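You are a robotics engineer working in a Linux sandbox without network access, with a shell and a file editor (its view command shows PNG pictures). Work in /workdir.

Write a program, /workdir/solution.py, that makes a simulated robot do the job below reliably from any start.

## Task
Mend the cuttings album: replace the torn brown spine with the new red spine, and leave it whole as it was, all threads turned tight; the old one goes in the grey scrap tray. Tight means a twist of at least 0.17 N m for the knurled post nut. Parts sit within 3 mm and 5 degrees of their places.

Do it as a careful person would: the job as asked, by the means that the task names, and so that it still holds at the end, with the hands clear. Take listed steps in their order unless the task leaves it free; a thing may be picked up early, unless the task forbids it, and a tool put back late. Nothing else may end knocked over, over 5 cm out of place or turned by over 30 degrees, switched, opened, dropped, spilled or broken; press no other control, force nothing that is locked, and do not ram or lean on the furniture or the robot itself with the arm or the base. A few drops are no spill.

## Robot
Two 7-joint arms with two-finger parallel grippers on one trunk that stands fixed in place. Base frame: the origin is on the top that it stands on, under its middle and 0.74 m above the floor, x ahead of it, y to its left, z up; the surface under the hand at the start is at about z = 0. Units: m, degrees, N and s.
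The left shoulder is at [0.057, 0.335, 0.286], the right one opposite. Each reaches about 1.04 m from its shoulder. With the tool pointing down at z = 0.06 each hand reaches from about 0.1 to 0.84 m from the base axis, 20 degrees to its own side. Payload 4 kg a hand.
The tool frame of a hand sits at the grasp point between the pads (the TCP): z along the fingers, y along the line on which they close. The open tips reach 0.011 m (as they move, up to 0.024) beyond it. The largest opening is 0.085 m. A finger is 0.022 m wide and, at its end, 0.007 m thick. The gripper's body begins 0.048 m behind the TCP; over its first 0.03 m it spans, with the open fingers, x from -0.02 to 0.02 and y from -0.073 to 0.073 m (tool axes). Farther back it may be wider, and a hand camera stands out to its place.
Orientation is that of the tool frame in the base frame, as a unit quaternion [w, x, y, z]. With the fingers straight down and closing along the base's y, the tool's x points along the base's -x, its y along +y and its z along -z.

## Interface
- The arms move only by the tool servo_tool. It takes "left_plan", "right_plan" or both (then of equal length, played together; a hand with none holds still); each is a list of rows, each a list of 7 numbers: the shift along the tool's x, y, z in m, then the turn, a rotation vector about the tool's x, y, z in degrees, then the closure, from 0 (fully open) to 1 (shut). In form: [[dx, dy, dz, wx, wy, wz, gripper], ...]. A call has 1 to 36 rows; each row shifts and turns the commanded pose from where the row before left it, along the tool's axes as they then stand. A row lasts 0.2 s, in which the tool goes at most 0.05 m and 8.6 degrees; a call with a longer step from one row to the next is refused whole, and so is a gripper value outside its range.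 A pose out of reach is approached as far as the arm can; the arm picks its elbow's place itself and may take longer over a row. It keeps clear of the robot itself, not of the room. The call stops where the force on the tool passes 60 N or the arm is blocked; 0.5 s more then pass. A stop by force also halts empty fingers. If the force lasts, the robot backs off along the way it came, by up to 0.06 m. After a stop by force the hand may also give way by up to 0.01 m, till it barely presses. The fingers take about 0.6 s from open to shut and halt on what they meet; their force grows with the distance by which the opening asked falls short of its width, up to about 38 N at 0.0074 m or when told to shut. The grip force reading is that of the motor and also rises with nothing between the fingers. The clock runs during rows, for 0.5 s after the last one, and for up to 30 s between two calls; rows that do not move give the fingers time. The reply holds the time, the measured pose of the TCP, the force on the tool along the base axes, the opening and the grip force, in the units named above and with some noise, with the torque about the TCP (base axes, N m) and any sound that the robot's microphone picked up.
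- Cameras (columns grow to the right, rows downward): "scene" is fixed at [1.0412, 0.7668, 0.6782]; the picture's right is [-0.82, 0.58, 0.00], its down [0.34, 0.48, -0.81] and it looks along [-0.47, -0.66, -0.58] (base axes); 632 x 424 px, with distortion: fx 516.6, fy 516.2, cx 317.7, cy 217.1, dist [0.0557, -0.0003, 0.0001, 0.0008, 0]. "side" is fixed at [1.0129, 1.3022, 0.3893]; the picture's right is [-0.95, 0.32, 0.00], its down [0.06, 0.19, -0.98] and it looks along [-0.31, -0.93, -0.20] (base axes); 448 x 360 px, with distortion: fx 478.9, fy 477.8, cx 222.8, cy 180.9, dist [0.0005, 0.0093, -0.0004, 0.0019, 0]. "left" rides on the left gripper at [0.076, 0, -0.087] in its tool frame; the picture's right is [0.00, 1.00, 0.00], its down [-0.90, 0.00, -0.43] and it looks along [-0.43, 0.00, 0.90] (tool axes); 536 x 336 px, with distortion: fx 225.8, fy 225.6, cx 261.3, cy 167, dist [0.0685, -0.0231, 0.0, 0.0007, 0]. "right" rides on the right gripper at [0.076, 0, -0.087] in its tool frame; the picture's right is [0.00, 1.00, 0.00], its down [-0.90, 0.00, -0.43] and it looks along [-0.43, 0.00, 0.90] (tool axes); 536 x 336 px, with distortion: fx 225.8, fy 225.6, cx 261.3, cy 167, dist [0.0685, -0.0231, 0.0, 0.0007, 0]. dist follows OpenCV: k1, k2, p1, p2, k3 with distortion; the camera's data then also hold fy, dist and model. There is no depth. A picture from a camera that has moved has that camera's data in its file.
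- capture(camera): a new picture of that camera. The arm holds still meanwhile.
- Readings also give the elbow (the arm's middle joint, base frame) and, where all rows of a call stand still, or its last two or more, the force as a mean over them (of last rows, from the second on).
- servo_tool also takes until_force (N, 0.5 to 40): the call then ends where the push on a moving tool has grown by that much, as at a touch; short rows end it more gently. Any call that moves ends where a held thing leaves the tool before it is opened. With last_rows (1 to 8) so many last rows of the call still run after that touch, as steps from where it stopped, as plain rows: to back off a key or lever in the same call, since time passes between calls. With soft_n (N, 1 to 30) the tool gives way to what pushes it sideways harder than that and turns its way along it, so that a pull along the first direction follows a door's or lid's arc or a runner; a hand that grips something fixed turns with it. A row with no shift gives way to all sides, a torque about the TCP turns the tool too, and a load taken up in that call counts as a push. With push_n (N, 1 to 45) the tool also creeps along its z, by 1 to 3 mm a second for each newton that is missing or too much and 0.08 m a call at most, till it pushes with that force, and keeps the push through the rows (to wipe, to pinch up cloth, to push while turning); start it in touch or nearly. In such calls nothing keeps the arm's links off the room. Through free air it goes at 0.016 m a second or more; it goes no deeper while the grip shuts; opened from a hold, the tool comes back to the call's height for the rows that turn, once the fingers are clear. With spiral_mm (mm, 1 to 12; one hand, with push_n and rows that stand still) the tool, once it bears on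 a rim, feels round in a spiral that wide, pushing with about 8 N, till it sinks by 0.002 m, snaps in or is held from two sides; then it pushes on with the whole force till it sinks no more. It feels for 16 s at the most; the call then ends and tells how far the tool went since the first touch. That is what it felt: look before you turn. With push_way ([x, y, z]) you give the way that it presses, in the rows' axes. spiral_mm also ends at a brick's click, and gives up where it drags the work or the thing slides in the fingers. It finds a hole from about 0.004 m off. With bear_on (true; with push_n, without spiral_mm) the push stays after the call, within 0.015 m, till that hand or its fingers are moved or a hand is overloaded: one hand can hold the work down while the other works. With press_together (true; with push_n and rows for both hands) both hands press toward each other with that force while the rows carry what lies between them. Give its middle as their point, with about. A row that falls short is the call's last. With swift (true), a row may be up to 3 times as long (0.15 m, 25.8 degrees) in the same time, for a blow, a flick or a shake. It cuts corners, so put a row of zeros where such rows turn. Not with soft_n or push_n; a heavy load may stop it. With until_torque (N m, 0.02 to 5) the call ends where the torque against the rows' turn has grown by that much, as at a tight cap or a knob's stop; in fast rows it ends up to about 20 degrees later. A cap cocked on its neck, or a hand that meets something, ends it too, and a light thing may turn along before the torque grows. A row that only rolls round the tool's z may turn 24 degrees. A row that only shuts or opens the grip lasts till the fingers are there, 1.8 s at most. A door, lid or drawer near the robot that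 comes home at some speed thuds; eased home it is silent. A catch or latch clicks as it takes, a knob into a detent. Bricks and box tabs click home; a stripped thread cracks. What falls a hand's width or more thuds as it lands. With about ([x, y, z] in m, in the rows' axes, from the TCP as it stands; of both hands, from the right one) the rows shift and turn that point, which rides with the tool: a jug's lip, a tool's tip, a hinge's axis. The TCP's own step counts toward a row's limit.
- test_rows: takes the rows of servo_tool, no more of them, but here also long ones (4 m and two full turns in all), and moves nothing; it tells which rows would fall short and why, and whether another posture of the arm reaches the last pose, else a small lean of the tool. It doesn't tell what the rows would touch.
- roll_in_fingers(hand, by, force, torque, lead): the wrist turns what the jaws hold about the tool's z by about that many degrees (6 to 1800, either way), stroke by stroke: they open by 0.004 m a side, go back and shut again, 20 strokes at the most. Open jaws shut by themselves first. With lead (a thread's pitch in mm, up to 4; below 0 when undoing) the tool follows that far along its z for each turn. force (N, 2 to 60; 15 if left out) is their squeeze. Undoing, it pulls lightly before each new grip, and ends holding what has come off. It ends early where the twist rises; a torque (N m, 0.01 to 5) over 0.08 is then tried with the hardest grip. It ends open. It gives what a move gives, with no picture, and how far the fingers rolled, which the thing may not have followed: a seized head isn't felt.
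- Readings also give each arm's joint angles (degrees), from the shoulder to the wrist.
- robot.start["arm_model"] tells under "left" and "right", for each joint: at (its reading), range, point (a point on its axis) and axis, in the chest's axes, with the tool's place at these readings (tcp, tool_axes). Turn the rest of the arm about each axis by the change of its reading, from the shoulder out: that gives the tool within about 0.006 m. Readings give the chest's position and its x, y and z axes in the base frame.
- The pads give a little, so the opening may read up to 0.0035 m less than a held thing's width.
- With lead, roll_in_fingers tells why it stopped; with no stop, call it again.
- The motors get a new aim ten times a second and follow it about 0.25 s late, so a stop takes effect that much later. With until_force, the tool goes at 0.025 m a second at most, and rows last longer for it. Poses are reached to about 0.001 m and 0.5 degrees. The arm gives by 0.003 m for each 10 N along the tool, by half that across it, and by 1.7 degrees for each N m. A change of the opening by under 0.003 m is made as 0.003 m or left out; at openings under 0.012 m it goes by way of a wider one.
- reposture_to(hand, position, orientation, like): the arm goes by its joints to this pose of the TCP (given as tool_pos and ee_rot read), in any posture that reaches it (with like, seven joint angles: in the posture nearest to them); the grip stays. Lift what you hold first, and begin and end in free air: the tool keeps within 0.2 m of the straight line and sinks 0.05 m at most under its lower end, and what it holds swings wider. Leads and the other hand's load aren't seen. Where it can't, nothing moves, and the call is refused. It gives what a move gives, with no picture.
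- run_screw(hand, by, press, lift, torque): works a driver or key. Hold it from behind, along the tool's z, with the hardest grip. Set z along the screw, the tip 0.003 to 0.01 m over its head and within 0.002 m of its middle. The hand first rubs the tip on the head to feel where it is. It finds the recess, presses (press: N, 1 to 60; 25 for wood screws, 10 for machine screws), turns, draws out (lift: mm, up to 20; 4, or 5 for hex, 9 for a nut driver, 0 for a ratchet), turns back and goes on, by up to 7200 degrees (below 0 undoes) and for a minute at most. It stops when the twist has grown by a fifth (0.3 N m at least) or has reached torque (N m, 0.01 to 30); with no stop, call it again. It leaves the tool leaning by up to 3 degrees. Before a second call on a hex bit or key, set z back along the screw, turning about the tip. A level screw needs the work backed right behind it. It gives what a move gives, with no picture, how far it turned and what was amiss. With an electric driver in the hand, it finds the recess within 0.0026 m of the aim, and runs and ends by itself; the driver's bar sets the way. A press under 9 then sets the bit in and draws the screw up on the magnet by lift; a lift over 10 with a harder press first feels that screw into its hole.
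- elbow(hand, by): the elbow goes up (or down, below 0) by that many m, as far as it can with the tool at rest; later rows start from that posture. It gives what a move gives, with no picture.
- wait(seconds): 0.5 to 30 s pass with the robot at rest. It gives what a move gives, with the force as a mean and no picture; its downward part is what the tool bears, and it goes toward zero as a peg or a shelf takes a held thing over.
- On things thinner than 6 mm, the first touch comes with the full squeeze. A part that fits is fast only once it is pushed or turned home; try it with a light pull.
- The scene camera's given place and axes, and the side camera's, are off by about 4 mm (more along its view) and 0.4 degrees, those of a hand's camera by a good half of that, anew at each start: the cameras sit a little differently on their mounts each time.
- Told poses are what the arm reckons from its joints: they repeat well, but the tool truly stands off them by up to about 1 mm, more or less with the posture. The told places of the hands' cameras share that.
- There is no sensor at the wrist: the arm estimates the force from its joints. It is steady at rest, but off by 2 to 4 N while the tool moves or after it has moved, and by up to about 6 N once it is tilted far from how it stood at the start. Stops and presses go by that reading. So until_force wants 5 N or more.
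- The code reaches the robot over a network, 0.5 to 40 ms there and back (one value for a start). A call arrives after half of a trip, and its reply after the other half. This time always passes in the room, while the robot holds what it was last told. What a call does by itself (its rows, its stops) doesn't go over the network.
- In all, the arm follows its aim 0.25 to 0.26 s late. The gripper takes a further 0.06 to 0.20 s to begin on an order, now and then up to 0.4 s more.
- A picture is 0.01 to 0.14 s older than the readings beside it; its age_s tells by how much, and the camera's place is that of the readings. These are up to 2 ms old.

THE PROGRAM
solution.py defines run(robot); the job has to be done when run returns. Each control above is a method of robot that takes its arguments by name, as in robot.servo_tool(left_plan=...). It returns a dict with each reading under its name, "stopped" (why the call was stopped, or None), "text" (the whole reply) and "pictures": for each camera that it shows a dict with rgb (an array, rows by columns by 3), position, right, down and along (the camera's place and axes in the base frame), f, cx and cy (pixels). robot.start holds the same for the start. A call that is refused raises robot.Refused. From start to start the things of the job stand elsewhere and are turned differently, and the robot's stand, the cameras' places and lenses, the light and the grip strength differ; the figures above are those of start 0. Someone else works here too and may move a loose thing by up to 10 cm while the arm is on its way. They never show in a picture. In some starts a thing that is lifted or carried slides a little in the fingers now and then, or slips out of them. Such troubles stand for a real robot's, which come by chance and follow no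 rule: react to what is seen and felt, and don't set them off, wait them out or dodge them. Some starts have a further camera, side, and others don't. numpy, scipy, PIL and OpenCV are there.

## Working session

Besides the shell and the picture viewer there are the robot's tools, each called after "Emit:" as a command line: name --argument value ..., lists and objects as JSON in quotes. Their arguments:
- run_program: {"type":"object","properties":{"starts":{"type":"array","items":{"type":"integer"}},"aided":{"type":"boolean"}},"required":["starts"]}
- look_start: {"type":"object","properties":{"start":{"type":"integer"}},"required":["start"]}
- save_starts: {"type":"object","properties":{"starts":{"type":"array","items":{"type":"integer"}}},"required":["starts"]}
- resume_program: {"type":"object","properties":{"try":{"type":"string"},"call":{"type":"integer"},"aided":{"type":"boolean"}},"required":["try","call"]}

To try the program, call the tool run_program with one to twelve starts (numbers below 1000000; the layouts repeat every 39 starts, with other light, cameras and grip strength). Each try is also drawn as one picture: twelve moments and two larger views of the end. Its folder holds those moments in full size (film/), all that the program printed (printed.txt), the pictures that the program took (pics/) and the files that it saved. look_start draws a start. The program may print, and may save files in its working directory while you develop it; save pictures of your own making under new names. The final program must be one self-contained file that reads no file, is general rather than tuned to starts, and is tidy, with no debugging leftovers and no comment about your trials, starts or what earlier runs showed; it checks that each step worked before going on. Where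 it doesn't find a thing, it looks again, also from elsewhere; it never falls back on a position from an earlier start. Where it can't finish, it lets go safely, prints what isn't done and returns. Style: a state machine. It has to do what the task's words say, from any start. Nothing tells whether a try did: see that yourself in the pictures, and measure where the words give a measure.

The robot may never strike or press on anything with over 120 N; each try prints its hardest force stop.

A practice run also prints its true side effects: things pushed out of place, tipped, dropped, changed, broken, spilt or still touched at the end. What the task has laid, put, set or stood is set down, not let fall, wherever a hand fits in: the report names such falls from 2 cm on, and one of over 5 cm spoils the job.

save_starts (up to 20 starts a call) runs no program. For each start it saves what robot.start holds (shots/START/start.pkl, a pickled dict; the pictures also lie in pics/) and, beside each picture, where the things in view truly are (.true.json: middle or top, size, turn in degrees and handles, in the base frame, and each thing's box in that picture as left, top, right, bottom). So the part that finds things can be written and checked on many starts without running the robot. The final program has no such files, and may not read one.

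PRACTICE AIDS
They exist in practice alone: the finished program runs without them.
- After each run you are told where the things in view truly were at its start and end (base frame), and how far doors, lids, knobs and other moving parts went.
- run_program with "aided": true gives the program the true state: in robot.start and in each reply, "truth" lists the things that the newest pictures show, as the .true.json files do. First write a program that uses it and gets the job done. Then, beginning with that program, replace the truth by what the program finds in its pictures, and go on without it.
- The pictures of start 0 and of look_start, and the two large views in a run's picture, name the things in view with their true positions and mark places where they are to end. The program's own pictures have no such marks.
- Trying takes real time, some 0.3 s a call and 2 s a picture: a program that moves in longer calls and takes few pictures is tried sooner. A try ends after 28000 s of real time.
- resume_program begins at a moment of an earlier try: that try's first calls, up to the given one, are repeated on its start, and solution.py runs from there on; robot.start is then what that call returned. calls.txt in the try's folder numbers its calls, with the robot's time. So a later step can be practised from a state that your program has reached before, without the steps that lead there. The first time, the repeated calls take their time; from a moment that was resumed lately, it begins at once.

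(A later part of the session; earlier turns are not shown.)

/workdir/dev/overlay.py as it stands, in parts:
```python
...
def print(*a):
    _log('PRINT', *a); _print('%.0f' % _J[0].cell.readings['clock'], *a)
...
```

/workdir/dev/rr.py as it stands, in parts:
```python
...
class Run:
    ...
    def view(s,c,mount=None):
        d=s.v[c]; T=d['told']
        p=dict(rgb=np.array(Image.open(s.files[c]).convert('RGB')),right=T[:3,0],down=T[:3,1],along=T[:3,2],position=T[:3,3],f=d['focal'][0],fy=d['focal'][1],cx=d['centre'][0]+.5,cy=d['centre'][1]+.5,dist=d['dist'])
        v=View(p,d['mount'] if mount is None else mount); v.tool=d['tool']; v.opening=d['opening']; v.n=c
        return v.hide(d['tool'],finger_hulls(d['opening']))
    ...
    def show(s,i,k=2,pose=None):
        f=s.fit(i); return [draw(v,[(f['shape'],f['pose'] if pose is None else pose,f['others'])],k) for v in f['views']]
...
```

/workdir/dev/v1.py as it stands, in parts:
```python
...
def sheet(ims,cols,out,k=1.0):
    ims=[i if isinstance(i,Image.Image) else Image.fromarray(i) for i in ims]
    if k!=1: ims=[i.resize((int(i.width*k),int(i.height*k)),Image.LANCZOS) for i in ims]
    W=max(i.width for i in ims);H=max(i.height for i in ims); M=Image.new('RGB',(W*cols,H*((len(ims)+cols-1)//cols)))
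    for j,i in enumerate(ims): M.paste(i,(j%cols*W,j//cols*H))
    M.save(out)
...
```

Emit:
run_program --starts '[39,41,43,44,48,50,57,61,64,65,69,71]' --aided true

```text
start 39: the program ran to its end; ended at 1214 s after 497 calls; force stops 0; side effects: none; picture: runs/015_start39/film.png
truly, at the start (base frame, m): green album block middle [0.567, 0.106, 0.03], turned 105.0 degrees; new red spine middle [0.589, 0.431, 0.023], turned 108.0 degrees; packing strip middle [0.631, 0.124, 0.043], turned 105.0 degrees; brass clamp bar middle [0.631, 0.124, 0.05], turned 105.0 degrees; knurled post nut middle [0.651, 0.051, 0.059], turned 105.0 degrees; knurled post nut middle [0.611, 0.196, 0.059], turned 105.0 degrees; torn brown spine middle [0.633, 0.124, 0.023], turned 105.0 degrees; grey scrap tray top [0.546, -0.223, 0.004], turned 105.0 degrees; album leaflet middle [0.21, 0.008, 0.133], turned 86.0 degrees; grey scrap tray middle [0.546, -0.223, 0.015], turned 105.0 degrees; spine rest middle [0.527, 0.399, 0.018], turned 84.0 degrees; small yellow t-shirt middle [0.302, -0.403, 0.043], its own corners (two of the hem, then the upper outer ends) [[0.364, -0.415, 0.007], [0.285, -0.428, 0.007], [0.278, -0.335, 0.026], [0.357, -0.46, 0.006]], the middle of its top edge [0.211, -0.349, 0.006], 15% lying open; small linen hamper middle [0.305, -0.402, 0.045], turned 90.0 degrees
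truly, at the end (base frame, m): green album block middle [0.567, 0.107, 0.03], turned 105.0 degrees; new red spine middle [0.633, 0.124, 0.023], turned 105.0 degrees; packing strip middle [0.631, 0.124, 0.043], turned 105.0 degrees; brass clamp bar middle [0.631, 0.125, 0.05], turned 105.0 degrees; knurled post nut middle [0.651, 0.052, 0.059], turned -17.0 degrees; knurled post nut middle [0.611, 0.197, 0.059], turned -28.0 degrees; torn brown spine middle [0.563, -0.22, 0.008], turned 105.0 degrees; grey scrap tray top [0.546, -0.223, 0.004], turned 105.0 degrees; small yellow t-shirt middle [0.302, -0.403, 0.043], its own corners (two of the hem, then the upper outer ends) [[0.364, -0.415, 0.007], [0.285, -0.428, 0.007], [0.278, -0.335, 0.026], [0.357, -0.46, 0.006]], the middle of its top edge [0.211, -0.349, 0.006], 15% lying open; small linen hamper middle [0.305, -0.402, 0.045], turned 90.0 degrees; red patch plug middle [0.281, 0.583, 0.007], turned 90.0 degrees; red patch lead middle [0.394, 0.599, 0.003]; red patch plug middle [0.281, 0.617, 0.007], turned 90.0 degrees; white patch plug middle [0.281, 0.644, 0.007], turned 90.0 degrees; white patch lead middle [0.394, 0.66, 0.003]; spine rest middle [0.527, 0.399, 0.018], turned 84.0 degrees
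truly, parts that move: blue mailer right front ear turns from 90 (shut) to 0 (open) degrees: -0 at the start, -0 to -0 on the way, -0 at the end; blue mailer left front ear turns from 90 (shut) to 0 (open) degrees: -0 at the start, -0 to -0 on the way, -0 at the end; blue mailer front wall turns from 90 (shut) to 0 (open) degrees: 0 at the start, 0 to 0 on the way, 0 at the end
1214 The album is mended.

start 41: the program ran to its end; ended at 1256 s after 551 calls; force stops 0; side effects: none; picture: runs/015_start41/film.png
truly, at the start (base frame, m): green album block middle [0.527, 0.115, 0.03], turned 56.0 degrees; new red spine middle [0.594, 0.467, 0.004], turned -89.0 degrees; packing strip middle [0.581, 0.078, 0.043], turned 56.0 degrees; brass clamp bar middle [0.581, 0.078, 0.05], turned 56.0 degrees; knurled post nut middle [0.539, 0.016, 0.059], turned 56.0 degrees; knurled post nut middle [0.624, 0.14, 0.059], turned 56.0 degrees; torn brown spine middle [0.583, 0.077, 0.023], turned 56.0 degrees; grey scrap tray top [0.506, -0.212, 0.004], turned 82.0 degrees; grey scrap tray middle [0.506, -0.212, 0.015], turned 82.0 degrees; small yellow t-shirt middle [0.302, -0.403, 0.043], its own corners (two of the hem, then the upper outer ends) [[0.364, -0.415, 0.007], [0.285, -0.428, 0.007], [0.278, -0.335, 0.026], [0.357, -0.46, 0.006]], the middle of its top edge [0.211, -0.349, 0.006], 15% lying open; small linen hamper middle [0.305, -0.402, 0.045], turned 90.0 degrees; album leaflet middle [0.242, 0.228, 0.133], turned 84.0 degrees; spine rest middle [0.461, 0.407, 0.018], turned 78.0 degrees
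truly, at the end (base frame, m): green album block middle [0.528, 0.113, 0.03], turned 56.0 degrees; new red spine middle [0.584, 0.074, 0.023], turned 56.0 degrees; packing strip middle [0.583, 0.075, 0.043], turned 56.0 degrees; brass clamp bar middle [0.583, 0.076, 0.05], turned 56.0 degrees; knurled post nut middle [0.541, 0.014, 0.059], turned -74.0 degrees; knurled post nut middle [0.625, 0.138, 0.059], turned -70.0 degrees; torn brown spine middle [0.52, -0.214, 0.008], turned 83.0 degrees; grey scrap tray top [0.506, -0.212, 0.004], turned 82.0 degrees; small yellow t-shirt middle [0.302, -0.403, 0.043], its own corners (two of the hem, then the upper outer ends) [[0.364, -0.415, 0.007], [0.285, -0.428, 0.007], [0.278, -0.335, 0.026], [0.357, -0.46, 0.006]], the middle of its top edge [0.211, -0.349, 0.006], 15% lying open; small linen hamper middle [0.305, -0.402, 0.045], turned 90.0 degrees; red patch plug middle [0.281, 0.583, 0.007], turned 90.0 degrees; red patch lead middle [0.394, 0.599, 0.003]; spine rest middle [0.461, 0.407, 0.018], turned 78.0 degrees; red patch plug middle [0.281, 0.617, 0.007], turned 90.0 degrees; white patch plug middle [0.281, 0.644, 0.007], turned 90.0 degrees; white patch lead middle [0.394, 0.66, 0.003]
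truly, parts that move: blue mailer right front ear turns from 90 (shut) to 0 (open) degrees: -0 at the start, -0 to -0 on the way, -0 at the end
1256 The album is mended.

start 43: the program ran to its end; ended at 1272 s after 549 calls; force stops 0; side effects: none; picture: runs/015_start43/film.png
truly, at the start (base frame, m): green album block middle [0.493, 0.104, 0.03], turned 75.0 degrees; new red spine middle [0.561, 0.444, 0.004], turned 99.0 degrees; packing strip middle [0.557, 0.087, 0.043], turned 75.0 degrees; brass clamp bar middle [0.557, 0.087, 0.05], turned 75.0 degrees; knurled post nut middle [0.538, 0.014, 0.059], turned 75.0 degrees; knurled post nut middle [0.576, 0.16, 0.059], turned 75.0 degrees; torn brown spine middle [0.558, 0.087, 0.023], turned 75.0 degrees; grey scrap tray top [0.488, -0.246, 0.004], turned 87.0 degrees; grey scrap tray middle [0.488, -0.246, 0.015], turned 87.0 degrees; album leaflet middle [0.236, 0.061, 0.133], turned 81.0 degrees; small yellow t-shirt middle [0.302, -0.403, 0.043], its own corners (two of the hem, then the upper outer ends) [[0.365, -0.415, 0.007], [0.286, -0.427, 0.007], [0.279, -0.335, 0.026], [0.357, -0.46, 0.006]], the middle of its top edge [0.211, -0.349, 0.006], 15% lying open; small linen hamper middle [0.305, -0.402, 0.045], turned 90.0 degrees; spine rest middle [0.469, 0.439, 0.018], turned 85.0 degrees
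truly, at the end (base frame, m): green album block middle [0.493, 0.104, 0.03], turned 75.0 degrees; new red spine middle [0.558, 0.085, 0.023], turned 75.0 degrees; packing strip middle [0.557, 0.087, 0.043], turned 75.0 degrees; brass clamp bar middle [0.557, 0.087, 0.05], turned 75.0 degrees; knurled post nut middle [0.537, 0.014, 0.059], turned -45.0 degrees; knurled post nut middle [0.576, 0.159, 0.059], turned -58.0 degrees; torn brown spine middle [0.504, -0.247, 0.008], turned 88.0 degrees; grey scrap tray top [0.488, -0.246, 0.004], turned 87.0 degrees; small yellow t-shirt middle [0.302, -0.403, 0.043], its own corners (two of the hem, then the upper outer ends) [[0.365, -0.415, 0.007], [0.286, -0.427, 0.007], [0.279, -0.335, 0.026], [0.357, -0.46, 0.006]], the middle of its top edge [0.211, -0.349, 0.006], 15% lying open; small linen hamper middle [0.305, -0.402, 0.045], turned 90.0 degrees; spine rest middle [0.469, 0.439, 0.018], turned 85.0 degrees; red patch plug middle [0.281, 0.583, 0.007], turned 90.0 degrees; red patch lead middle [0.394, 0.6, 0.003]; red patch plug middle [0.281, 0.617, 0.007], turned 90.0 degrees; white patch plug middle [0.281, 0.644, 0.007], turned 90.0 degrees; white patch lead middle [0.394, 0.66, 0.003]
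truly, parts that move: blue mailer right front ear turns from 90 (shut) to 0 (open) degrees: -0 at the start, -0 to -0 on the way, -0 at the end
1272 The album is mended.

start 44: the program ran to its end; ended at 1216 s after 533 calls; force stops 0; side effects: none; picture: runs/015_start44/film.png
truly, at the start (base frame, m): green album block middle [0.468, 0.178, 0.03], turned 74.0 degrees; new red spine middle [0.54, 0.517, 0.024], turned 92.0 degrees; packing strip middle [0.532, 0.159, 0.043], turned 74.0 degrees; brass clamp bar middle [0.532, 0.159, 0.05], turned 74.0 degrees; knurled post nut middle [0.511, 0.087, 0.059], turned 74.0 degrees; knurled post nut middle [0.553, 0.231, 0.059], turned 74.0 degrees; torn brown spine middle [0.533, 0.159, 0.023], turned 74.0 degrees; grey scrap tray top [0.535, -0.128, 0.004], turned 97.0 degrees; grey scrap tray middle [0.535, -0.128, 0.015], turned 97.0 degrees; album leaflet middle [0.218, 0.045, 0.133], turned 90.0 degrees; small yellow t-shirt middle [0.302, -0.353, 0.043], its own corners (two of the hem, then the upper outer ends) [[0.364, -0.365, 0.007], [0.285, -0.378, 0.007], [0.278, -0.285, 0.026], [0.357, -0.41, 0.006]], the middle of its top edge [0.211, -0.299, 0.006], 15% lying open; small linen hamper middle [0.305, -0.352, 0.045], turned 90.0 degrees; spine rest middle [0.505, 0.5, 0.018], turned 76.0 degrees
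truly, at the end (base frame, m): green album block middle [0.468, 0.179, 0.03], turned 74.0 degrees; new red spine middle [0.534, 0.159, 0.023], turned 74.0 degrees; packing strip middle [0.532, 0.16, 0.043], turned 74.0 degrees; brass clamp bar middle [0.532, 0.161, 0.05], turned 74.0 degrees; knurled post nut middle [0.511, 0.088, 0.059], turned -48.0 degrees; knurled post nut middle [0.552, 0.232, 0.059], turned -61.0 degrees; torn brown spine middle [0.552, -0.126, 0.008], turned 97.0 degrees; grey scrap tray top [0.535, -0.128, 0.004], turned 97.0 degrees; small yellow t-shirt middle [0.302, -0.353, 0.043], its own corners (two of the hem, then the upper outer ends) [[0.364, -0.365, 0.007], [0.285, -0.378, 0.007], [0.278, -0.285, 0.026], [0.357, -0.41, 0.006]], the middle of its top edge [0.211, -0.299, 0.006], 15% lying open; small linen hamper middle [0.305, -0.352, 0.045], turned 90.0 degrees; spine rest middle [0.505, 0.5, 0.018], turned 76.0 degrees; red patch plug middle [0.281, 0.633, 0.007], turned 90.0 degrees; red patch lead middle [0.394, 0.649, 0.003]; red patch plug middle [0.281, 0.667, 0.007], turned 90.0 degrees; white patch plug middle [0.281, 0.694, 0.007], turned 90.0 degrees; white patch lead middle [0.394, 0.71, 0.003]
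truly, parts that move: blue mailer right front ear turns from 90 (shut) to 0 (open) degrees: -0 at the start, -0 to -0 on the way, -0 at the end; blue mailer front wall turns from 90 (shut) to 0 (open) degrees: 0 at the start, 0 to 0 on the way, 0 at the end; blue mailer left front ear turns from 90 (shut) to 0 (open) degrees: -0 at the start, -0 to -0 on the way, -0 at the end
674 Trouble while fitting the red spine: the red spine slipped out of the fingers.
1216 The album is mended.

start 48: the program ran to its end; ended at 1684 s after 922 calls; force stops 0; side effects: none; picture: runs/015_start48/film.png
truly, at the start (base frame, m): green album block middle [0.496, 0.115, 0.03], turned 55.0 degrees; new red spine middle [0.571, 0.484, 0.004], turned -60.0 degrees; packing strip middle [0.55, 0.077, 0.043], turned 55.0 degrees; brass clamp bar middle [0.55, 0.077, 0.05], turned 55.0 degrees; knurled post nut middle [0.507, 0.015, 0.059], turned 55.0 degrees; knurled post nut middle [0.593, 0.138, 0.059], turned 55.0 degrees; torn brown spine middle [0.552, 0.076, 0.023], turned 55.0 degrees; grey scrap tray top [0.508, -0.233, 0.004], turned 91.0 degrees; album leaflet middle [0.198, -0.006, 0.133], turned 97.0 degrees; grey scrap tray middle [0.508, -0.233, 0.015], turned 91.0 degrees; spine rest middle [0.525, 0.397, 0.018], turned 120.0 degrees; small yellow t-shirt middle [0.302, -0.403, 0.043], its own corners (two of the hem, then the upper outer ends) [[0.364, -0.415, 0.007], [0.285, -0.428, 0.007], [0.278, -0.335, 0.026], [0.357, -0.46, 0.006]], the middle of its top edge [0.211, -0.349, 0.006], 15% lying open; small linen hamper middle [0.305, -0.402, 0.045], turned 90.0 degrees
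truly, at the end (base frame, m): green album block middle [0.497, 0.115, 0.03], turned 55.0 degrees; new red spine middle [0.553, 0.077, 0.023], turned 56.0 degrees; packing strip middle [0.551, 0.078, 0.043], turned 56.0 degrees; brass clamp bar middle [0.552, 0.078, 0.05], turned 56.0 degrees; knurled post nut middle [0.509, 0.016, 0.059], turned -59.0 degrees; knurled post nut middle [0.594, 0.139, 0.059], turned -67.0 degrees; torn brown spine middle [0.523, -0.232, 0.008], turned 91.0 degrees; grey scrap tray top [0.508, -0.233, 0.004], turned 91.0 degrees; small yellow t-shirt middle [0.302, -0.403, 0.043], its own corners (two of the hem, then the upper outer ends) [[0.364, -0.415, 0.007], [0.285, -0.428, 0.007], [0.278, -0.335, 0.026], [0.357, -0.46, 0.006]], the middle of its top edge [0.211, -0.349, 0.006], 15% lying open; small linen hamper middle [0.305, -0.402, 0.045], turned 90.0 degrees; red patch plug middle [0.281, 0.583, 0.007], turned 90.0 degrees; red patch lead middle [0.394, 0.599, 0.003]; red patch plug middle [0.281, 0.617, 0.007], turned 90.0 degrees; white patch plug middle [0.281, 0.644, 0.007], turned 90.0 degrees; white patch lead middle [0.394, 0.66, 0.003]; spine rest middle [0.525, 0.397, 0.018], turned 120.0 degrees
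truly, parts that move: blue mailer right front ear turns from 90 (shut) to 0 (open) degrees: -0 at the start, -0 to -0 on the way, -0 at the end
670 Trouble while fitting the red spine: the red spine slipped out of the fingers.
742 Trouble while clearing the hand after trouble: the album is nowhere to be seen.
794 Trouble while clearing the hand after trouble: the album is nowhere to be seen.
851 Trouble while clearing the hand after trouble: the album is nowhere to be seen.
906 Trouble while clearing the hand after trouble: the album is nowhere to be seen.
985 Trouble while fitting the red spine: the red spine cannot be lined up with the album.
1684 The album is mended.

start 50: the program ran to its end; ended at 1284 s after 545 calls; force stops 0; side effects: none; picture: runs/015_start50/film.png
truly, at the start (base frame, m): green album block middle [0.62, 0.037, 0.03], turned 97.0 degrees; new red spine middle [0.57, 0.321, 0.004], turned -72.0 degrees; packing strip middle [0.686, 0.045, 0.043], turned 97.0 degrees; brass clamp bar middle [0.686, 0.045, 0.05], turned 97.0 degrees; knurled post nut middle [0.695, -0.029, 0.059], turned 97.0 degrees; knurled post nut middle [0.676, 0.12, 0.059], turned 97.0 degrees; torn brown spine middle [0.687, 0.045, 0.023], turned 97.0 degrees; grey scrap tray top [0.541, -0.278, 0.004], turned 73.0 degrees; grey scrap tray middle [0.541, -0.278, 0.015], turned 73.0 degrees; spine rest middle [0.471, 0.311, 0.018], turned 89.0 degrees; album leaflet middle [0.204, -0.016, 0.133], turned 79.0 degrees; small yellow t-shirt middle [0.302, -0.503, 0.043], its own corners (two of the hem, then the upper outer ends) [[0.365, -0.515, 0.007], [0.286, -0.527, 0.007], [0.279, -0.435, 0.026], [0.357, -0.56, 0.006]], the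 middle of its top edge [0.211, -0.449, 0.006], 15% lying open; small linen hamper middle [0.305, -0.502, 0.045], turned 90.0 degrees
truly, at the end (base frame, m): green album block middle [0.62, 0.038, 0.03], turned 97.0 degrees; new red spine middle [0.688, 0.046, 0.023], turned 97.0 degrees; packing strip middle [0.686, 0.047, 0.043], turned 97.0 degrees; brass clamp bar middle [0.686, 0.047, 0.05], turned 97.0 degrees; knurled post nut middle [0.695, -0.028, 0.059], turned -24.0 degrees; knurled post nut middle [0.677, 0.12, 0.059], turned -37.0 degrees; torn brown spine middle [0.557, -0.284, 0.008], turned 73.0 degrees; grey scrap tray top [0.541, -0.278, 0.004], turned 73.0 degrees; red patch lead middle [0.394, 0.5, 0.003]; red patch plug middle [0.281, 0.483, 0.007], turned 90.0 degrees; red patch plug middle [0.281, 0.517, 0.007], turned 90.0 degrees; white patch plug middle [0.281, 0.544, 0.007], turned 90.0 degrees; white patch lead middle [0.394, 0.56, 0.003]; white patch plug middle [0.281, 0.578, 0.007], turned 90.0 degrees; small yellow t-shirt middle [0.302, -0.503, 0.043], its own corners (two of the hem, then the upper outer ends) [[0.365, -0.515, 0.007], [0.286, -0.527, 0.007], [0.279, -0.435, 0.026], [0.357, -0.56, 0.006]], the middle of its top edge [0.211, -0.449, 0.006], 15% lying open; small linen hamper middle [0.305, -0.502, 0.045], turned 90.0 degrees
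1284 The album is mended.

start 57: the program ran to its end; ended at 1311 s after 571 calls; force stops 0; side effects: none; picture: runs/015_start57/film.png
truly, at the start (base frame, m): green album block middle [0.603, -0.101, 0.03], turned 99.0 degrees; new red spine middle [0.577, 0.204, 0.004], turned 101.0 degrees; packing strip middle [0.668, -0.091, 0.043], turned 99.0 degrees; brass clamp bar middle [0.668, -0.091, 0.05], turned 99.0 degrees; knurled post nut middle [0.68, -0.165, 0.059], turned 99.0 degrees; knurled post nut middle [0.657, -0.017, 0.059], turned 99.0 degrees; torn brown spine middle [0.67, -0.091, 0.023], turned 99.0 degrees; grey scrap tray top [0.52, -0.394, 0.004], turned 90.0 degrees; grey scrap tray middle [0.52, -0.394, 0.015], turned 90.0 degrees; album leaflet middle [0.202, 0.016, 0.133], turned 86.0 degrees; spine rest middle [0.464, 0.208, 0.018], turned 97.0 degrees; small yellow t-shirt middle [0.302, -0.603, 0.043], its own corners (two of the hem, then the upper outer ends) [[0.365, -0.615, 0.007], [0.286, -0.627, 0.007], [0.279, -0.535, 0.026], [0.357, -0.66, 0.006]], the middle of its top edge [0.211, -0.549, 0.006], 15% lying open; small linen hamper middle [0.305, -0.602, 0.045], turned 90.0 degrees; red patch plug middle [0.281, 0.383, 0.007], turned 90.0 degrees
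truly, at the end (base frame, m): green album block middle [0.604, -0.1, 0.03], turned 99.0 degrees; new red spine middle [0.671, -0.089, 0.023], turned 99.0 degrees; packing strip middle [0.669, -0.09, 0.043], turned 99.0 degrees; brass clamp bar middle [0.669, -0.09, 0.05], turned 99.0 degrees; knurled post nut middle [0.681, -0.164, 0.059], turned -39.0 degrees; knurled post nut middle [0.658, -0.015, 0.059], turned -116.0 degrees; torn brown spine middle [0.534, -0.399, 0.008], turned 90.0 degrees; grey scrap tray top [0.52, -0.394, 0.004], turned 90.0 degrees; white patch lead middle [0.394, 0.46, 0.003]; white patch plug middle [0.281, 0.478, 0.007], turned 90.0 degrees; white patch plug middle [0.281, 0.444, 0.007], turned 90.0 degrees; red patch plug middle [0.281, 0.417, 0.007], turned 90.0 degrees; red patch lead middle [0.394, 0.4, 0.003]; red patch plug middle [0.281, 0.383, 0.007], turned 90.0 degrees; album leaflet middle [0.202, 0.016, 0.133], turned 86.0 degrees; grey scrap tray middle [0.52, -0.394, 0.015], turned 90.0 degrees
1311 The album is mended.

start 61: the program ran to its end; ended at 1260 s after 575 calls; force stops 0; side effects: none; picture: runs/015_start61/film.png
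truly, at the start (base frame, m): green album block middle [0.316, 0.125, 0.03], turned -166.0 degrees; new red spine middle [-0.046, 0.223, 0.023], turned -172.0 degrees; packing strip middle [0.3, 0.189, 0.043], turned -166.0 degrees; brass clamp bar middle [0.3, 0.189, 0.05], turned -166.0 degrees; knurled post nut middle [0.372, 0.208, 0.059], turned -166.0 degrees; knurled post nut middle [0.227, 0.171, 0.059], turned -166.0 degrees; torn brown spine middle [0.299, 0.191, 0.023], turned -166.0 degrees; grey scrap tray top [0.676, 0.177, 0.004], turned -179.0 degrees; album leaflet middle [0.406, -0.171, 0.133], turned -165.0 degrees; grey scrap tray middle [0.676, 0.177, 0.015], turned -179.0 degrees
truly, at the end (base frame, m): green album block middle [0.317, 0.125, 0.03], turned -166.0 degrees; new red spine middle [0.301, 0.191, 0.023], turned -166.0 degrees; packing strip middle [0.302, 0.189, 0.043], turned -166.0 degrees; brass clamp bar middle [0.301, 0.188, 0.05], turned -166.0 degrees; knurled post nut middle [0.374, 0.207, 0.059], turned 72.0 degrees; knurled post nut middle [0.228, 0.171, 0.059], turned 60.0 degrees; torn brown spine middle [0.677, 0.189, 0.008], turned -179.0 degrees; grey scrap tray top [0.676, 0.177, 0.004], turned -179.0 degrees; album leaflet middle [0.406, -0.171, 0.133], turned -165.0 degrees
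674 Trouble while fitting the red spine: the right arm did not get through: it fell short.
1260 The album is mended.

start 64: the program ran to its end; ended at 1268 s after 580 calls; force stops 0; side effects: none; picture: runs/015_start64/film.png
truly, at the start (base frame, m): green album block middle [0.317, 0.139, 0.03], turned 164.0 degrees; new red spine middle [0.009, 0.143, 0.026], turned 160.0 degrees; packing strip middle [0.335, 0.202, 0.043], turned 164.0 degrees; brass clamp bar middle [0.335, 0.202, 0.05], turned 164.0 degrees; knurled post nut middle [0.407, 0.182, 0.059], turned 164.0 degrees; knurled post nut middle [0.263, 0.223, 0.059], turned 164.0 degrees; torn brown spine middle [0.336, 0.204, 0.023], turned 164.0 degrees; grey scrap tray top [0.69, 0.194, 0.004], turned 165.0 degrees; album leaflet middle [0.427, -0.173, 0.133], turned 168.0 degrees
truly, at the end (base frame, m): green album block middle [0.316, 0.14, 0.03], turned 165.0 degrees; new red spine middle [0.333, 0.205, 0.023], turned 165.0 degrees; packing strip middle [0.333, 0.204, 0.043], turned 165.0 degrees; brass clamp bar middle [0.333, 0.204, 0.05], turned 165.0 degrees; knurled post nut middle [0.405, 0.184, 0.059], turned 37.0 degrees; knurled post nut middle [0.26, 0.223, 0.059], turned 30.0 degrees; torn brown spine middle [0.693, 0.204, 0.008], turned 164.0 degrees; grey scrap tray top [0.69, 0.194, 0.004], turned 165.0 degrees; album leaflet middle [0.427, -0.173, 0.133], turned 168.0 degrees
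562 Trouble while taking the clamp bar off: the clamp bar cannot be lined up with the album.
822 Trouble while putting the clamp bar back: the right arm did not get through: it fell short.
1268 The album is mended.

start 65: the program ran to its end; ended at 1255 s after 545 calls; force stops 0; side effects: none; picture: runs/015_start65/film.png
truly, at the start (base frame, m): green album block middle [0.592, 0.131, 0.03], turned 73.0 degrees; new red spine middle [0.549, 0.492, 0.023], turned 99.0 degrees; packing strip middle [0.655, 0.111, 0.043], turned 73.0 degrees; brass clamp bar middle [0.655, 0.111, 0.05], turned 73.0 degrees; knurled post nut middle [0.632, 0.039, 0.059], turned 73.0 degrees; knurled post nut middle [0.677, 0.183, 0.059], turned 73.0 degrees; torn brown spine middle [0.656, 0.11, 0.023], turned 73.0 degrees; grey scrap tray top [0.535, -0.183, 0.004], turned 102.0 degrees; album leaflet middle [0.262, 0.148, 0.133], turned 93.0 degrees; spine rest middle [0.479, 0.451, 0.018], turned 69.0 degrees; grey scrap tray middle [0.535, -0.183, 0.015], turned 102.0 degrees; small yellow t-shirt middle [0.302, -0.403, 0.043], its own corners (two of the hem, then the upper outer ends) [[0.364, -0.415, 0.007], [0.285, -0.428, 0.007], [0.278, -0.335, 0.026], [0.357, -0.46, 0.006]], the middle of its top edge [0.211, -0.349, 0.006], 15% lying open; small linen hamper middle [0.305, -0.402, 0.045], turned 90.0 degrees; red patch lead middle [0.394, 0.599, 0.003]; red patch plug middle [0.281, 0.583, 0.007], turned 90.0 degrees
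truly, at the end (base frame, m): green album block middle [0.593, 0.131, 0.03], turned 72.0 degrees; new red spine middle [0.658, 0.11, 0.023], turned 73.0 degrees; packing strip middle [0.656, 0.111, 0.043], turned 73.0 degrees; brass clamp bar middle [0.656, 0.111, 0.05], turned 73.0 degrees; knurled post nut middle [0.634, 0.039, 0.059], turned -47.0 degrees; knurled post nut middle [0.679, 0.182, 0.059], turned -61.0 degrees; torn brown spine middle [0.55, -0.18, 0.008], turned 101.0 degrees; grey scrap tray top [0.535, -0.183, 0.004], turned 102.0 degrees; small yellow t-shirt middle [0.302, -0.403, 0.043], its own corners (two of the hem, then the upper outer ends) [[0.364, -0.415, 0.007], [0.285, -0.428, 0.007], [0.278, -0.335, 0.026], [0.357, -0.46, 0.006]], the middle of its top edge [0.211, -0.349, 0.006], 15% lying open; small linen hamper middle [0.305, -0.402, 0.045], turned 90.0 degrees; red patch plug middle [0.281, 0.583, 0.007], turned 90.0 degrees; spine rest middle [0.479, 0.451, 0.018], turned 69.0 degrees; red patch lead middle [0.394, 0.599, 0.003]; red patch plug middle [0.281, 0.617, 0.007], turned 90.0 degrees; white patch plug middle [0.281, 0.644, 0.007], turned 90.0 degrees; white patch lead middle [0.394, 0.66, 0.003]
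507 Trouble while taking the post nuts off: the post nut slipped out of the fingers.
1255 The album is mended.

start 69: the program ran to its end; ended at 1362 s after 752 calls; force stops 0; side effects: none; picture: runs/015_start69/film.png
truly, at the start (base frame, m): green album block middle [0.594, -0.071, 0.03], turned 105.0 degrees; new red spine middle [0.566, 0.226, 0.023], turned 48.0 degrees; packing strip middle [0.658, -0.054, 0.043], turned 105.0 degrees; brass clamp bar middle [0.658, -0.054, 0.05], turned 105.0 degrees; knurled post nut middle [0.678, -0.126, 0.059], turned 105.0 degrees; knurled post nut middle [0.638, 0.018, 0.059], turned 105.0 degrees; torn brown spine middle [0.66, -0.053, 0.023], turned 105.0 degrees; grey scrap tray top [0.516, -0.383, 0.004], turned 93.0 degrees; spine rest middle [0.516, 0.223, 0.018], turned 67.0 degrees; grey scrap tray middle [0.516, -0.383, 0.015], turned 93.0 degrees; album leaflet middle [0.259, -0.019, 0.133], turned 72.0 degrees; small yellow t-shirt middle [0.302, -0.603, 0.043], its own corners (two of the hem, then the upper outer ends) [[0.364, -0.615, 0.007], [0.285, -0.628, 0.007], [0.278, -0.535, 0.026], [0.357, -0.66, 0.006]], the middle of its top edge [0.211, -0.549, 0.006], 15% lying open; small linen hamper middle [0.305, -0.602, 0.045], turned 90.0 degrees
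truly, at the end (base frame, m): green album block middle [0.594, -0.071, 0.03], turned 105.0 degrees; new red spine middle [0.69, -0.027, 0.019], turned -76.0 degrees; packing strip middle [0.599, -0.07, 0.035], turned 105.0 degrees; brass clamp bar middle [0.532, -0.088, 0.036], turned 105.0 degrees; knurled post nut middle [0.587, -0.162, 0.037], turned 89.0 degrees; knurled post nut middle [0.545, 0.003, 0.037], turned 104.0 degrees; torn brown spine middle [0.53, -0.381, 0.008], turned 94.0 degrees; grey scrap tray top [0.516, -0.383, 0.004], turned 93.0 degrees; white patch lead middle [0.394, 0.46, 0.003]; white patch plug middle [0.281, 0.478, 0.007], turned 90.0 degrees; white patch plug middle [0.281, 0.444, 0.007], turned 90.0 degrees; red patch plug middle [0.281, 0.417, 0.007], turned 90.0 degrees; red patch lead middle [0.394, 0.399, 0.003]; red patch plug middle [0.281, 0.383, 0.007], turned 90.0 degrees; album leaflet middle [0.259, -0.019, 0.133], turned 72.0 degrees; grey scrap tray middle [0.516, -0.383, 0.015], turned 93.0 degrees
681 Trouble while fitting the red spine: the red spine slipped out of the fingers.
776 Trouble while fitting the red spine: the red spine cannot be lined up with the album.
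920 Trouble while fitting the red spine: the red spine does not stay where it was seen.
1024 Trouble while fitting the red spine: the red spine does not stay where it was seen.
1129 Trouble while fitting the red spine: the red spine does not stay where it was seen.
1242 Trouble while fitting the red spine: the red spine does not stay where it was seen.
1348 Trouble while fitting the red spine: the red spine does not stay where it was seen.
1348 Not done: fitting the red spine; putting the packing strip back; putting the clamp bar back; turning the post nuts tight; checking the finished album.

start 71: the program ran to its end; ended at 1368 s after 619 calls; force stops 0; side effects: none; picture: runs/015_start71/film.png
truly, at the start (base frame, m): green album block middle [0.613, 0.039, 0.03], turned 91.0 degrees; new red spine middle [0.506, 0.313, 0.026], turned 97.0 degrees; packing strip middle [0.679, 0.04, 0.043], turned 91.0 degrees; brass clamp bar middle [0.679, 0.04, 0.05], turned 91.0 degrees; knurled post nut middle [0.68, -0.035, 0.059], turned 91.0 degrees; knurled post nut middle [0.678, 0.115, 0.059], turned 91.0 degrees; torn brown spine middle [0.681, 0.04, 0.023], turned 91.0 degrees; grey scrap tray top [0.496, -0.304, 0.004], turned 91.0 degrees; grey scrap tray middle [0.496, -0.304, 0.015], turned 91.0 degrees; spine rest middle [0.504, 0.313, 0.018], turned 97.0 degrees; album leaflet middle [0.193, -0.033, 0.133], turned 100.0 degrees; small yellow t-shirt middle [0.302, -0.503, 0.043], its own corners (two of the hem, then the upper outer ends) [[0.365, -0.515, 0.007], [0.286, -0.527, 0.007], [0.279, -0.435, 0.026], [0.357, -0.56, 0.006]], the middle of its top edge [0.211, -0.449, 0.006], 15% lying open; small linen hamper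 middle [0.305, -0.502, 0.045], turned 90.0 degrees
truly, at the end (base frame, m): green album block middle [0.614, 0.04, 0.03], turned 91.0 degrees; new red spine middle [0.683, 0.041, 0.023], turned 91.0 degrees; packing strip middle [0.68, 0.042, 0.043], turned 91.0 degrees; brass clamp bar middle [0.68, 0.042, 0.05], turned 91.0 degrees; knurled post nut middle [0.681, -0.034, 0.059], turned -44.0 degrees; knurled post nut middle [0.679, 0.116, 0.059], turned -28.0 degrees; torn brown spine middle [0.512, -0.305, 0.008], turned 92.0 degrees; grey scrap tray top [0.496, -0.304, 0.004], turned 91.0 degrees; red patch lead middle [0.394, 0.5, 0.003]; red patch plug middle [0.281, 0.483, 0.007], turned 90.0 degrees; red patch plug middle [0.281, 0.517, 0.007], turned 90.0 degrees; white patch plug middle [0.281, 0.544, 0.007], turned 90.0 degrees; white patch lead middle [0.394, 0.56, 0.003]; white patch plug middle [0.281, 0.578, 0.007], turned 90.0 degrees; small yellow t-shirt middle [0.302, -0.503, 0.043], its own corners (two of the hem, then the upper outer ends) [[0.365, -0.515, 0.007], [0.286, -0.527, 0.007], [0.279, -0.435, 0.026], [0.357, -0.56, 0.006]], the middle of its top edge [0.211, -0.449, 0.006], 15% lying open; album leaflet middle [0.193, -0.033, 0.133], turned 100.0 degrees
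1260 Trouble while checking the finished album: a nut is not down on the clamp bar.
1368 The album is mended.
```

```bash
cd /workdir; cat > dev/tr.py <<'E'
import sys,glob,re
d=glob.glob('/workdir/runs/'+sys.argv[1])[0]; a,b=float(sys.argv[2]),float(sys.argv[3]); lim=float(sys.argv[4]) if len(sys.argv)>4 else .55
for l in open(d+'/log.txt'):
    try: t=float(l[:7])
    except: continue
    m=re.search(r'fit\d+ \w+ \w+ (\d\.\d\d)',l)
    if a<=t<=b and not(m and float(m[1])<lim) and 'release' not in l: print(re.sub(r'\s+',' ',l.replace('stopped in row','row').replace('the force on the tool changed by as muc','force'))[:135])
E
echo 69; python3 dev/tr.py 015_start69 655 850 | head -60
```

```text
69
 667.9 #259 fit109 red unknown 0.94 d 3.5 -1.9 -1.6 y0.0 p2.1 r-1.6 
 667.9 #259 fit111 red unknown 0.76 d -3.5 1.4 -2.5 y0.6 p-2.0 r-13.3 
 667.9 #259 fit112 red unknown 0.60 d -3.5 -16.0 12.9 y-0.8 p-1.7 r16.0 
 667.9 #259 identify red spine True loose 566.9 226.9 39.2 y48.3 p2.0 r6.4 
 667.9 #259 plan red spine left (0, 6, 0) 
 672.8 #263 fit119 red loose 0.99 d 0.4 -0.2 -0.3 y0.0 p-0.3 r-0.3 
 679.7 #269 around red spine -0.0 -0.4 0.6 y-0.3 p0.2 r-0.2 
 680.8 #270 PRINT Trouble while fitting the red spine: the red spine slipped out of the fingers. 
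 680.8 #270 RECOVER 
 698.8 #284 fit124 album loose 0.62 d 0.7 6.4 0.0 y0.2 p0.0 r0.0 
 698.8 #284 identify album True loose 685.8 -46.3 0.0 y105.2 p0.0 r0.0 
 709.1 #294 fit130 red lost 0.95 d 2.0 4.1 -24.5 y3.1 p0.9 r-39.4 
 709.1 #294 fit131 red lost 0.95 d 2.0 -0.9 -1.4 y2.9 p-1.3 r1.5 
 709.1 #294 identify red spine True loose 643.5 232.5 17.3 y54.2 p0.5 r-31.4 
 721.4 #304 fit143 red loose 0.96 d -0.4 1.3 -0.9 y0.2 p0.1 r0.2 
 721.4 #304 fit145 red loose 0.55 d -0.1 2.3 -2.4 y-0.0 p-0.3 r-7.1 
 721.4 #304 identify red spine True loose 643.2 232.2 16.5 y54.1 p0.2 r-32.8 
 721.4 #304 FIT_SPINE 
 721.4 #304 plan red spine left (180, 0, 0) 
 733.3 #312 fit152 red loose 0.93 d -0.7 -0.9 -0.4 y-0.1 p0.0 r0.8 
 739.8 #318 around red spine -0.3 -0.9 0.8 y-0.2 p-0.1 r0.4 
 748.5 #322 fit155 red hand 0.86 d 0.1 -0.5 -1.2 y0.5 p0.6 r-0.7 
 748.5 #322 fit156 red hand 0.65 d 0.4 0.5 -1.0 y0.3 p-0.1 r1.5 
 748.5 #322 held red spine True -0.1 -4.4 -10.8 y-179.7 p0.7 r-17.7 w46.7 
 759.2 #332 fit159 red hand 0.82 d -0.1 0.2 -0.2 y0.0 p0.1 r-0.7 
 759.2 #332 fit160 red hand 0.74 d 0.8 -1.2 -1.6 y0.6 p-1.1 r1.3 
 759.2 #332 held red spine True -0.0 -4.5 -11.0 y-179.7 p0.8 r-18.4 w46.7 
 759.2 #332 identify album False loose 685.8 -46.3 0.0 y105.2 p0.0 r0.0 
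 763.8 #341 fit171 red hand 0.83 d -0.1 0.1 -0.1 y0.0 p0.1 r-0.0 
 763.8 #341 fit172 red hand 0.73 d 0.9 -1.1 -1.5 y0.6 p-1.0 r0.6 
 763.8 #341 held red spine True 0.0 -4.6 -11.2 y-179.7 p0.9 r-18.5 w46.7 
 763.8 #341 identify album False loose 695.5 -44.0 0.0 y105.0 p0.0 r0.0 
 769.0 #349 fit183 red hand 0.83 d -0.0 0.0 -0.0 y0.0 p-0.0 r0.0 
 769.0 #349 fit184 red hand 0.72 d 0.8 -0.9 -1.4 y0.6 p-0.8 r0.5 
 769.0 #349 held red spine True 0.0 -4.6 -11.2 y-179.6 p0.9 r-18.5 w46.7 
 769.0 #349 identify album False loose 695.5 -44.0 0.0 y105.0 p0.0 r0.0 
 772.5 #357 fit195 red hand 0.84 d 0.0 -0.0 0.1 y0.0 p-0.1 r0.1 
 772.5 #357 fit196 red hand 0.73 d 0.8 -1.0 -1.4 y0.6 p-0.8 r0.5 
 772.5 #357 held red spine True -0.0 -4.6 -11.1 y-179.5 p0.8 r-18.4 w46.7 
 772.5 #357 identify album False loose 695.5 -44.0 0.0 y105.0 p0.0 r0.0 
 776.0 #365 fit207 red hand 0.83 d -0.0 0.0 0.0 y0.0 p0.1 r0.1 
 776.0 #365 fit208 red hand 0.73 d 0.8 -1.0 -1.4 y0.6 p-1.0 r0.5 
 776.0 #365 held red spine True 0.0 -4.6 -11.1 y-179.5 p0.9 r-18.3 w46.7 
 776.0 #365 identify album False loose 695.5 -44.0 0.0 y105.0 p0.0 r0.0 
 776.0 #368 PRINT Trouble while fitting the red spine: the red spine cannot be lined up with the album. 
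 776.0 #368 RECOVER 
 779.5 #373 fit219 red hand 0.83 d -0.0 -0.0 -0.0 y0.0 p0.1 r-0.0 
 779.5 #373 fit220 red hand 0.73 d 0.9 -1.0 -1.4 y0.6 p-1.0 r0.6 
 779.5 #373 held red spine True 0.0 -4.5 -11.2 y-179.6 p0.9 r-18.3 w46.7 
 779.5 #373 identify album False loose 695.5 -44.0 0.0 y105.0 p0.0 r0.0 
 783.1 #381 fit231 red hand 0.83 d 0.0 -0.0 0.1 y-0.0 p-0.1 r0.1 
 783.1 #381 fit232 red hand 0.73 d 0.8 -1.0 -1.4 y0.5 p-0.9 r0.5 
 783.1 #381 held red spine True -0.0 -4.5 -11.1 y-179.6 p0.8 r-18.2 w46.7 
 783.1 #381 identify album False loose 695.5 -44.0 0.0 y105.0 p0.0 r0.0 
 786.6 #389 fit243 red hand 0.83 d -0.0 0.0 -0.1 y0.1 p0.1 r-0.0 
 786.6 #389 fit244 red hand 0.72 d 0.9 -1.0 -1.5 y0.6 p-1.0 r0.6 
 786.6 #389 held red spine True 0.0 -4.5 -11.2 y-179.5 p0.9 r-18.3 w46.7 
 786.6 #389 identify album False loose 695.5 -44.0 0.0 y105.0 p0.0 r0.0 
 790.3 #397 fit255 red hand 0.83 d 0.0 0.0 0.0 y-0.1 p-0.0 r0.1 
 790.3 #397 fit256 red hand 0.73 d 0.8 -1.0 -1.4 y0.4 p-0.8 r0.4 
```

```bash
cd /workdir; for s in 44 48 69 65; do echo == $s; n=$(grep -m1 "slipped" runs/015_start$s/log.txt | sed 's/.*#\([0-9]*\) .*/\1/'); awk -v n=$n '$1>=n-2 && $1<=n+1' runs/015_start$s/moves.txt | sed 's/| e.*F \[/F [/; s/"left joints allow[^"]*",*//; s/"right joints allow[^"]*",*//' | cut -c1-250; done; python3 dev/tr.py 015_start44 660 705 .8;  python3 dev/tr.py 015_start48 655 672 .8
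```

```text
== 44
297 672.8 servo l n1 | 534.8 161.7 92.6 y73.9 p1.7 r-1.5 F [-1.4, 0.4, 0.1] w43.5 []
298 673.8 servo l n1 | 534.1 160.8 92.7 y73.9 p1.5 r-2.2 F [-1.0, 0.0, 1.0] w34.9 [ 'stopped in row 1 (left hand): the held thing left the tool; the commanded pose is now the measured one']
299 674.9 servo l n1 | 534.1 160.8 92.7 y73.9 p1.5 r-2.2 F [-1.0, 0.2, 0.9] w46.8 []
== 48
260 665.0 servo l n9 | 577.9 487.5 27.4 y-60.6 p-0.5 r-14.6 F [-0.3, -0.3, 2.6] w58.8 []
261 666.1 servo l n1 | 579.0 488.1 28.6 y-60.6 p-0.7 r-14.8 F [0.8, 0.1, 4.7] w46.8 []
262 669.6 servo l n28 | 578.3 488.0 57.5 y-60.6 p-0.7 r-15.0 F [-1.2, -0.4, 0.3] w36.1 [ 'stopped in row 16 (left hand): the held thing left the tool; the commanded pose is now the measured one']
263 670.6 servo l n1 | 578.2 488.0 57.5 y-60.6 p-0.7 r-15.0 F [-1.4, -0.5, 0.6] w47.9 []
== 69
268 677.1 servo l n1 | 571.9 227.0 73.4 y49.2 p7.7 r6.4 F [0.7, -0.5, -0.4] w56.2 []
269 679.7 servo l n10 | 572.2 226.4 55.2 y48.6 p7.9 r6.0 F [0.3, -1.3, -1.2] w56.2 []
270 680.8 servo l n1 | 572.3 226.4 55.1 y48.6 p7.9 r6.0 F [0.3, -1.5, -1.1] w36.5 []
271 682.0 servo l n1 | 572.3 226.4 55.1 y48.6 p7.9 r6.0 F [0.2, -1.3, -1.3] w48.3 []
== 65
119 503.8 servo l n5 | 613.9 44.6 102.6 y-103.4 p0.2 r0.1 F [-0.4, -0.3, -1.1] w24.1 []
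120 505.4 servo l n5 | 593.6 48.3 101.6 y-139.5 p0.8 r0.3 F [-0.8, 1.4, -1.0] w24.1 []
121 506.9 servo l n5 | 575.0 53.3 102.0 y-176.8 p0.7 r0.8 F [0.9, 1.1, -1.1] w13.0 []
122 508.1 servo l n1 | 575.6 52.4 102.1 y-176.8 p0.7 r0.8 F [0.3, 0.9, -0.6] w24.8 []
 660.2 #277 fit148 red hand 0.94 d -0.1 0.0 0.1 y0.1 p-0.0 r-0.1 
 660.2 #277 held red spine True -0.6 2.5 -14.5 y0.3 p-0.6 r-0.7 w43.5 
 660.2 #277 fit150 album loose 0.99 d 0.0 -0.3 0.0 y0.0 p0.0 r0.0 
 663.9 #283 fit153 red hand 0.96 d 0.0 0.0 -6.0 y0.1 p-0.9 r1.0 
 663.9 #283 held red spine True -0.4 2.4 -20.5 y0.4 p-1.5 r0.3 w43.5 
 663.9 #283 fit155 album loose 0.99 d -0.1 -0.0 0.0 y0.0 p0.0 r0.0 
 668.3 #290 fit158 red hand 0.96 d -0.0 0.0 0.0 y-0.0 p-0.1 r-0.1 
 668.3 #290 held red spine True -0.5 2.4 -20.5 y0.4 p-1.6 r0.2 w43.5 
 668.3 #290 fit160 album loose 1.00 d 0.2 0.1 0.0 y0.0 p0.0 r0.0 
 672.0 #296 fit163 red hand 0.96 d -0.0 -0.0 0.0 y-0.1 p0.1 r0.0 
 672.0 #296 held red spine True -0.5 2.4 -20.5 y0.3 p-1.5 r0.2 w43.5 
 672.0 #296 fit165 album loose 1.00 d 0.2 -0.0 0.0 y0.1 p0.0 r0.0 
 673.8 #298 servo l row 1 (left hand): the held thing left the tool; the comman z92.7 w34.9 F [-1.0, 0.0, 1.0] J3,7 -7 84 
 673.8 #298 PRINT Trouble while fitting the red spine: the red spine slipped out of the fingers. 
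 673.8 #298 RECOVER 
 686.5 #310 identify album True loose 532.4 161.7 0.0 y74.4 p0.0 r0.0 
 697.5 #320 fit176 red lost 0.86 d -2.4 -0.3 -2.0 y-0.6 p-0.1 r-7.3 
 697.5 #320 fit177 red lost 0.80 d -2.6 -19.9 13.8 y-0.5 p0.5 r26.9 
 697.5 #320 fit184 red lost 0.86 d -2.4 1.4 -34.5 y-0.6 p-0.1 r-7.3 
 697.5 #320 fit185 red lost 0.86 d -2.4 3.7 -10.7 y-0.5 p0.3 r33.7 
 697.5 #320 fit193 red lost 0.86 d -2.5 13.9 -20.7 y2.0 p-1.3 r33.6 
 697.5 #320 fit208 red lost 0.86 d -0.7 -0.3 -1.0 y0.0 p0.0 r0.7 
 697.5 #320 fit209 red lost 0.86 d -0.7 -0.3 -29.0 y0.0 p0.0 r0.7 
 697.5 #320 identify red spine True seat 532.4 161.7 40.0 y74.4 p0.0 r0.0 
 697.5 #320 FIT_SPINE 
 697.5 #320 FIT_STRIP 
 697.5 #320 plan packing strip left (0, 0, 0) 
 658.4 #254 fit125 red loose 0.80 d -0.3 -0.7 -0.3 y0.1 p-0.1 r-0.1 
 665.0 #260 around red spine 0.1 -1.2 0.9 y-0.4 p-0.2 r0.4 
 669.6 #262 servo l row 16 (left hand): the held thing left the tool; the comma z57.5 w36.1 F [-1.2, -0.4, 0.3] J3,7 22 -88 
 669.6 #262 PRINT Trouble while fitting the red spine: the red spine slipped out of the fingers. 
 669.6 #262 RECOVER 
```

```bash
cd /workdir; python3 - <<'E'
exec(open('/workdir/dev/rr.py').read())
R=Run('015_start69')
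for k,c,d in R.rec:
    if k=='truth' and 255<c<300: print(c,[(t['centre'],t['yaw'],t['tilt']) for t in d if 'red spine' in t['name']])
ims=[R.view(263).rgb.astype(np.uint8),R.view(294).rgb.astype(np.uint8)]
R=Run('015_start48'); ims+=[R.show(125,1)[0]]
R=Run('015_start65'); cs=[c for c in R.v if 100<c<135]; print(cs)
sheet(ims,3,'/workdir/tmp/a.png',0.9)
E
python3 dev/tr.py 015_start65 490 550 .8; sed -n '/^26[3-9] /p' runs/015_start69/moves.txt | sed 's/| e.*F \[/F [/; s/"left joints allow[^"]*",*//' | cut -c1-120
```

```text
259 [([0.566, 0.226, 0.023], 48.0, 6)]
263 [([0.566, 0.226, 0.023], 48.0, 6)]
279 [([0.652, 0.225, 0.004], 54.0, 33)]
284 [([0.652, 0.225, 0.004], 54.0, 33)]
289 [([0.652, 0.225, 0.004], 54.0, 33)]
294 [([0.652, 0.225, 0.004], 54.0, 33)]
299 [([0.652, 0.225, 0.004], 54.0, 33)]
[116, 126, 133]
 496.8 #112 roll_ l -540.0 it has come off its thread and is still held z89.5 w24.1 F [-0.7, 0.3, -0.3] J3,7 32 -160 
 499.5 #116 fit45 album loose 1.00 d 0.3 -0.1 0.0 y-0.2 p0.0 r0.0 
 499.5 #116 fit46 nut hand 0.98 d -0.4 0.5 4.0 y-0.0 p-1.5 r0.2 
 499.5 #116 held post nut True 0.0 0.6 -16.5 y-45.0 p-1.5 r0.2 w24.1 
 506.9 #121 PRINT Trouble while taking the post nuts off: the post nut slipped out of the fingers. 
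 506.9 #121 RECOVER 
 518.9 #133 fit51 album loose 0.93 d 3.7 -0.1 0.0 y0.8 p0.0 r0.0 
 518.9 #133 identify album True loose 656.3 114.4 0.0 y72.8 p0.0 r0.0 
 532.5 #145 fit58 nut lost 1.00 d 0.6 1.7 -0.7 y-0.0 p-3.2 r0.7 
 532.5 #145 identify post nut True loose 575.5 51.6 41.3 y138.2 p-3.2 r0.7 
 532.5 #145 UNDO_NUTS 
 532.5 #145 plan post nut left (345, 0, 0) 
 534.6 #148 fit69 album loose 0.85 d -4.5 -0.8 0.0 y-0.3 p0.0 r0.0 
 534.6 #148 fit70 nut loose 0.92 d 1.9 -4.1 0.2 y0.0 p-0.1 r-0.2 
 541.6 #154 around post nut 0.9 0.4 -0.1 y-0.0 p0.1 r-0.1 
 547.7 #158 fit73 nut hand 1.00 d -0.9 0.7 -0.7 y0.0 p-0.5 r-0.4 
 547.7 #158 held post nut True -1.0 0.5 -15.7 y15.0 p-0.5 r-0.4 w24.5 
264 674.0 servo l n1 | 572.6 226.3 104.7 y48.8 p8.1 r6.7 F [0.5, -0.2, -0.8] w56.2 []
265 675.0 servo l n2 | 570.8 226.9 73.0 y48.7 p7.6 r6.0 F [1.7, 0.8, 0.3] w56.2 []
266 675.7 servo l n1 | 572.1 226.3 72.0 y48.7 p7.6 r6.0 F [1.6, -0.2, -0.6] w56.2 []
267 676.4 servo l n1 | 571.8 226.9 73.0 y49.2 p7.8 r6.5 F [1.0, -0.8, -0.2] w56.2 []
268 677.1 servo l n1 | 571.9 227.0 73.4 y49.2 p7.7 r6.4 F [0.7, -0.5, -0.4] w56.2 []
269 679.7 servo l n10 | 572.2 226.4 55.2 y48.6 p7.9 r6.0 F [0.3, -1.3, -1.2] w56.2 []
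```

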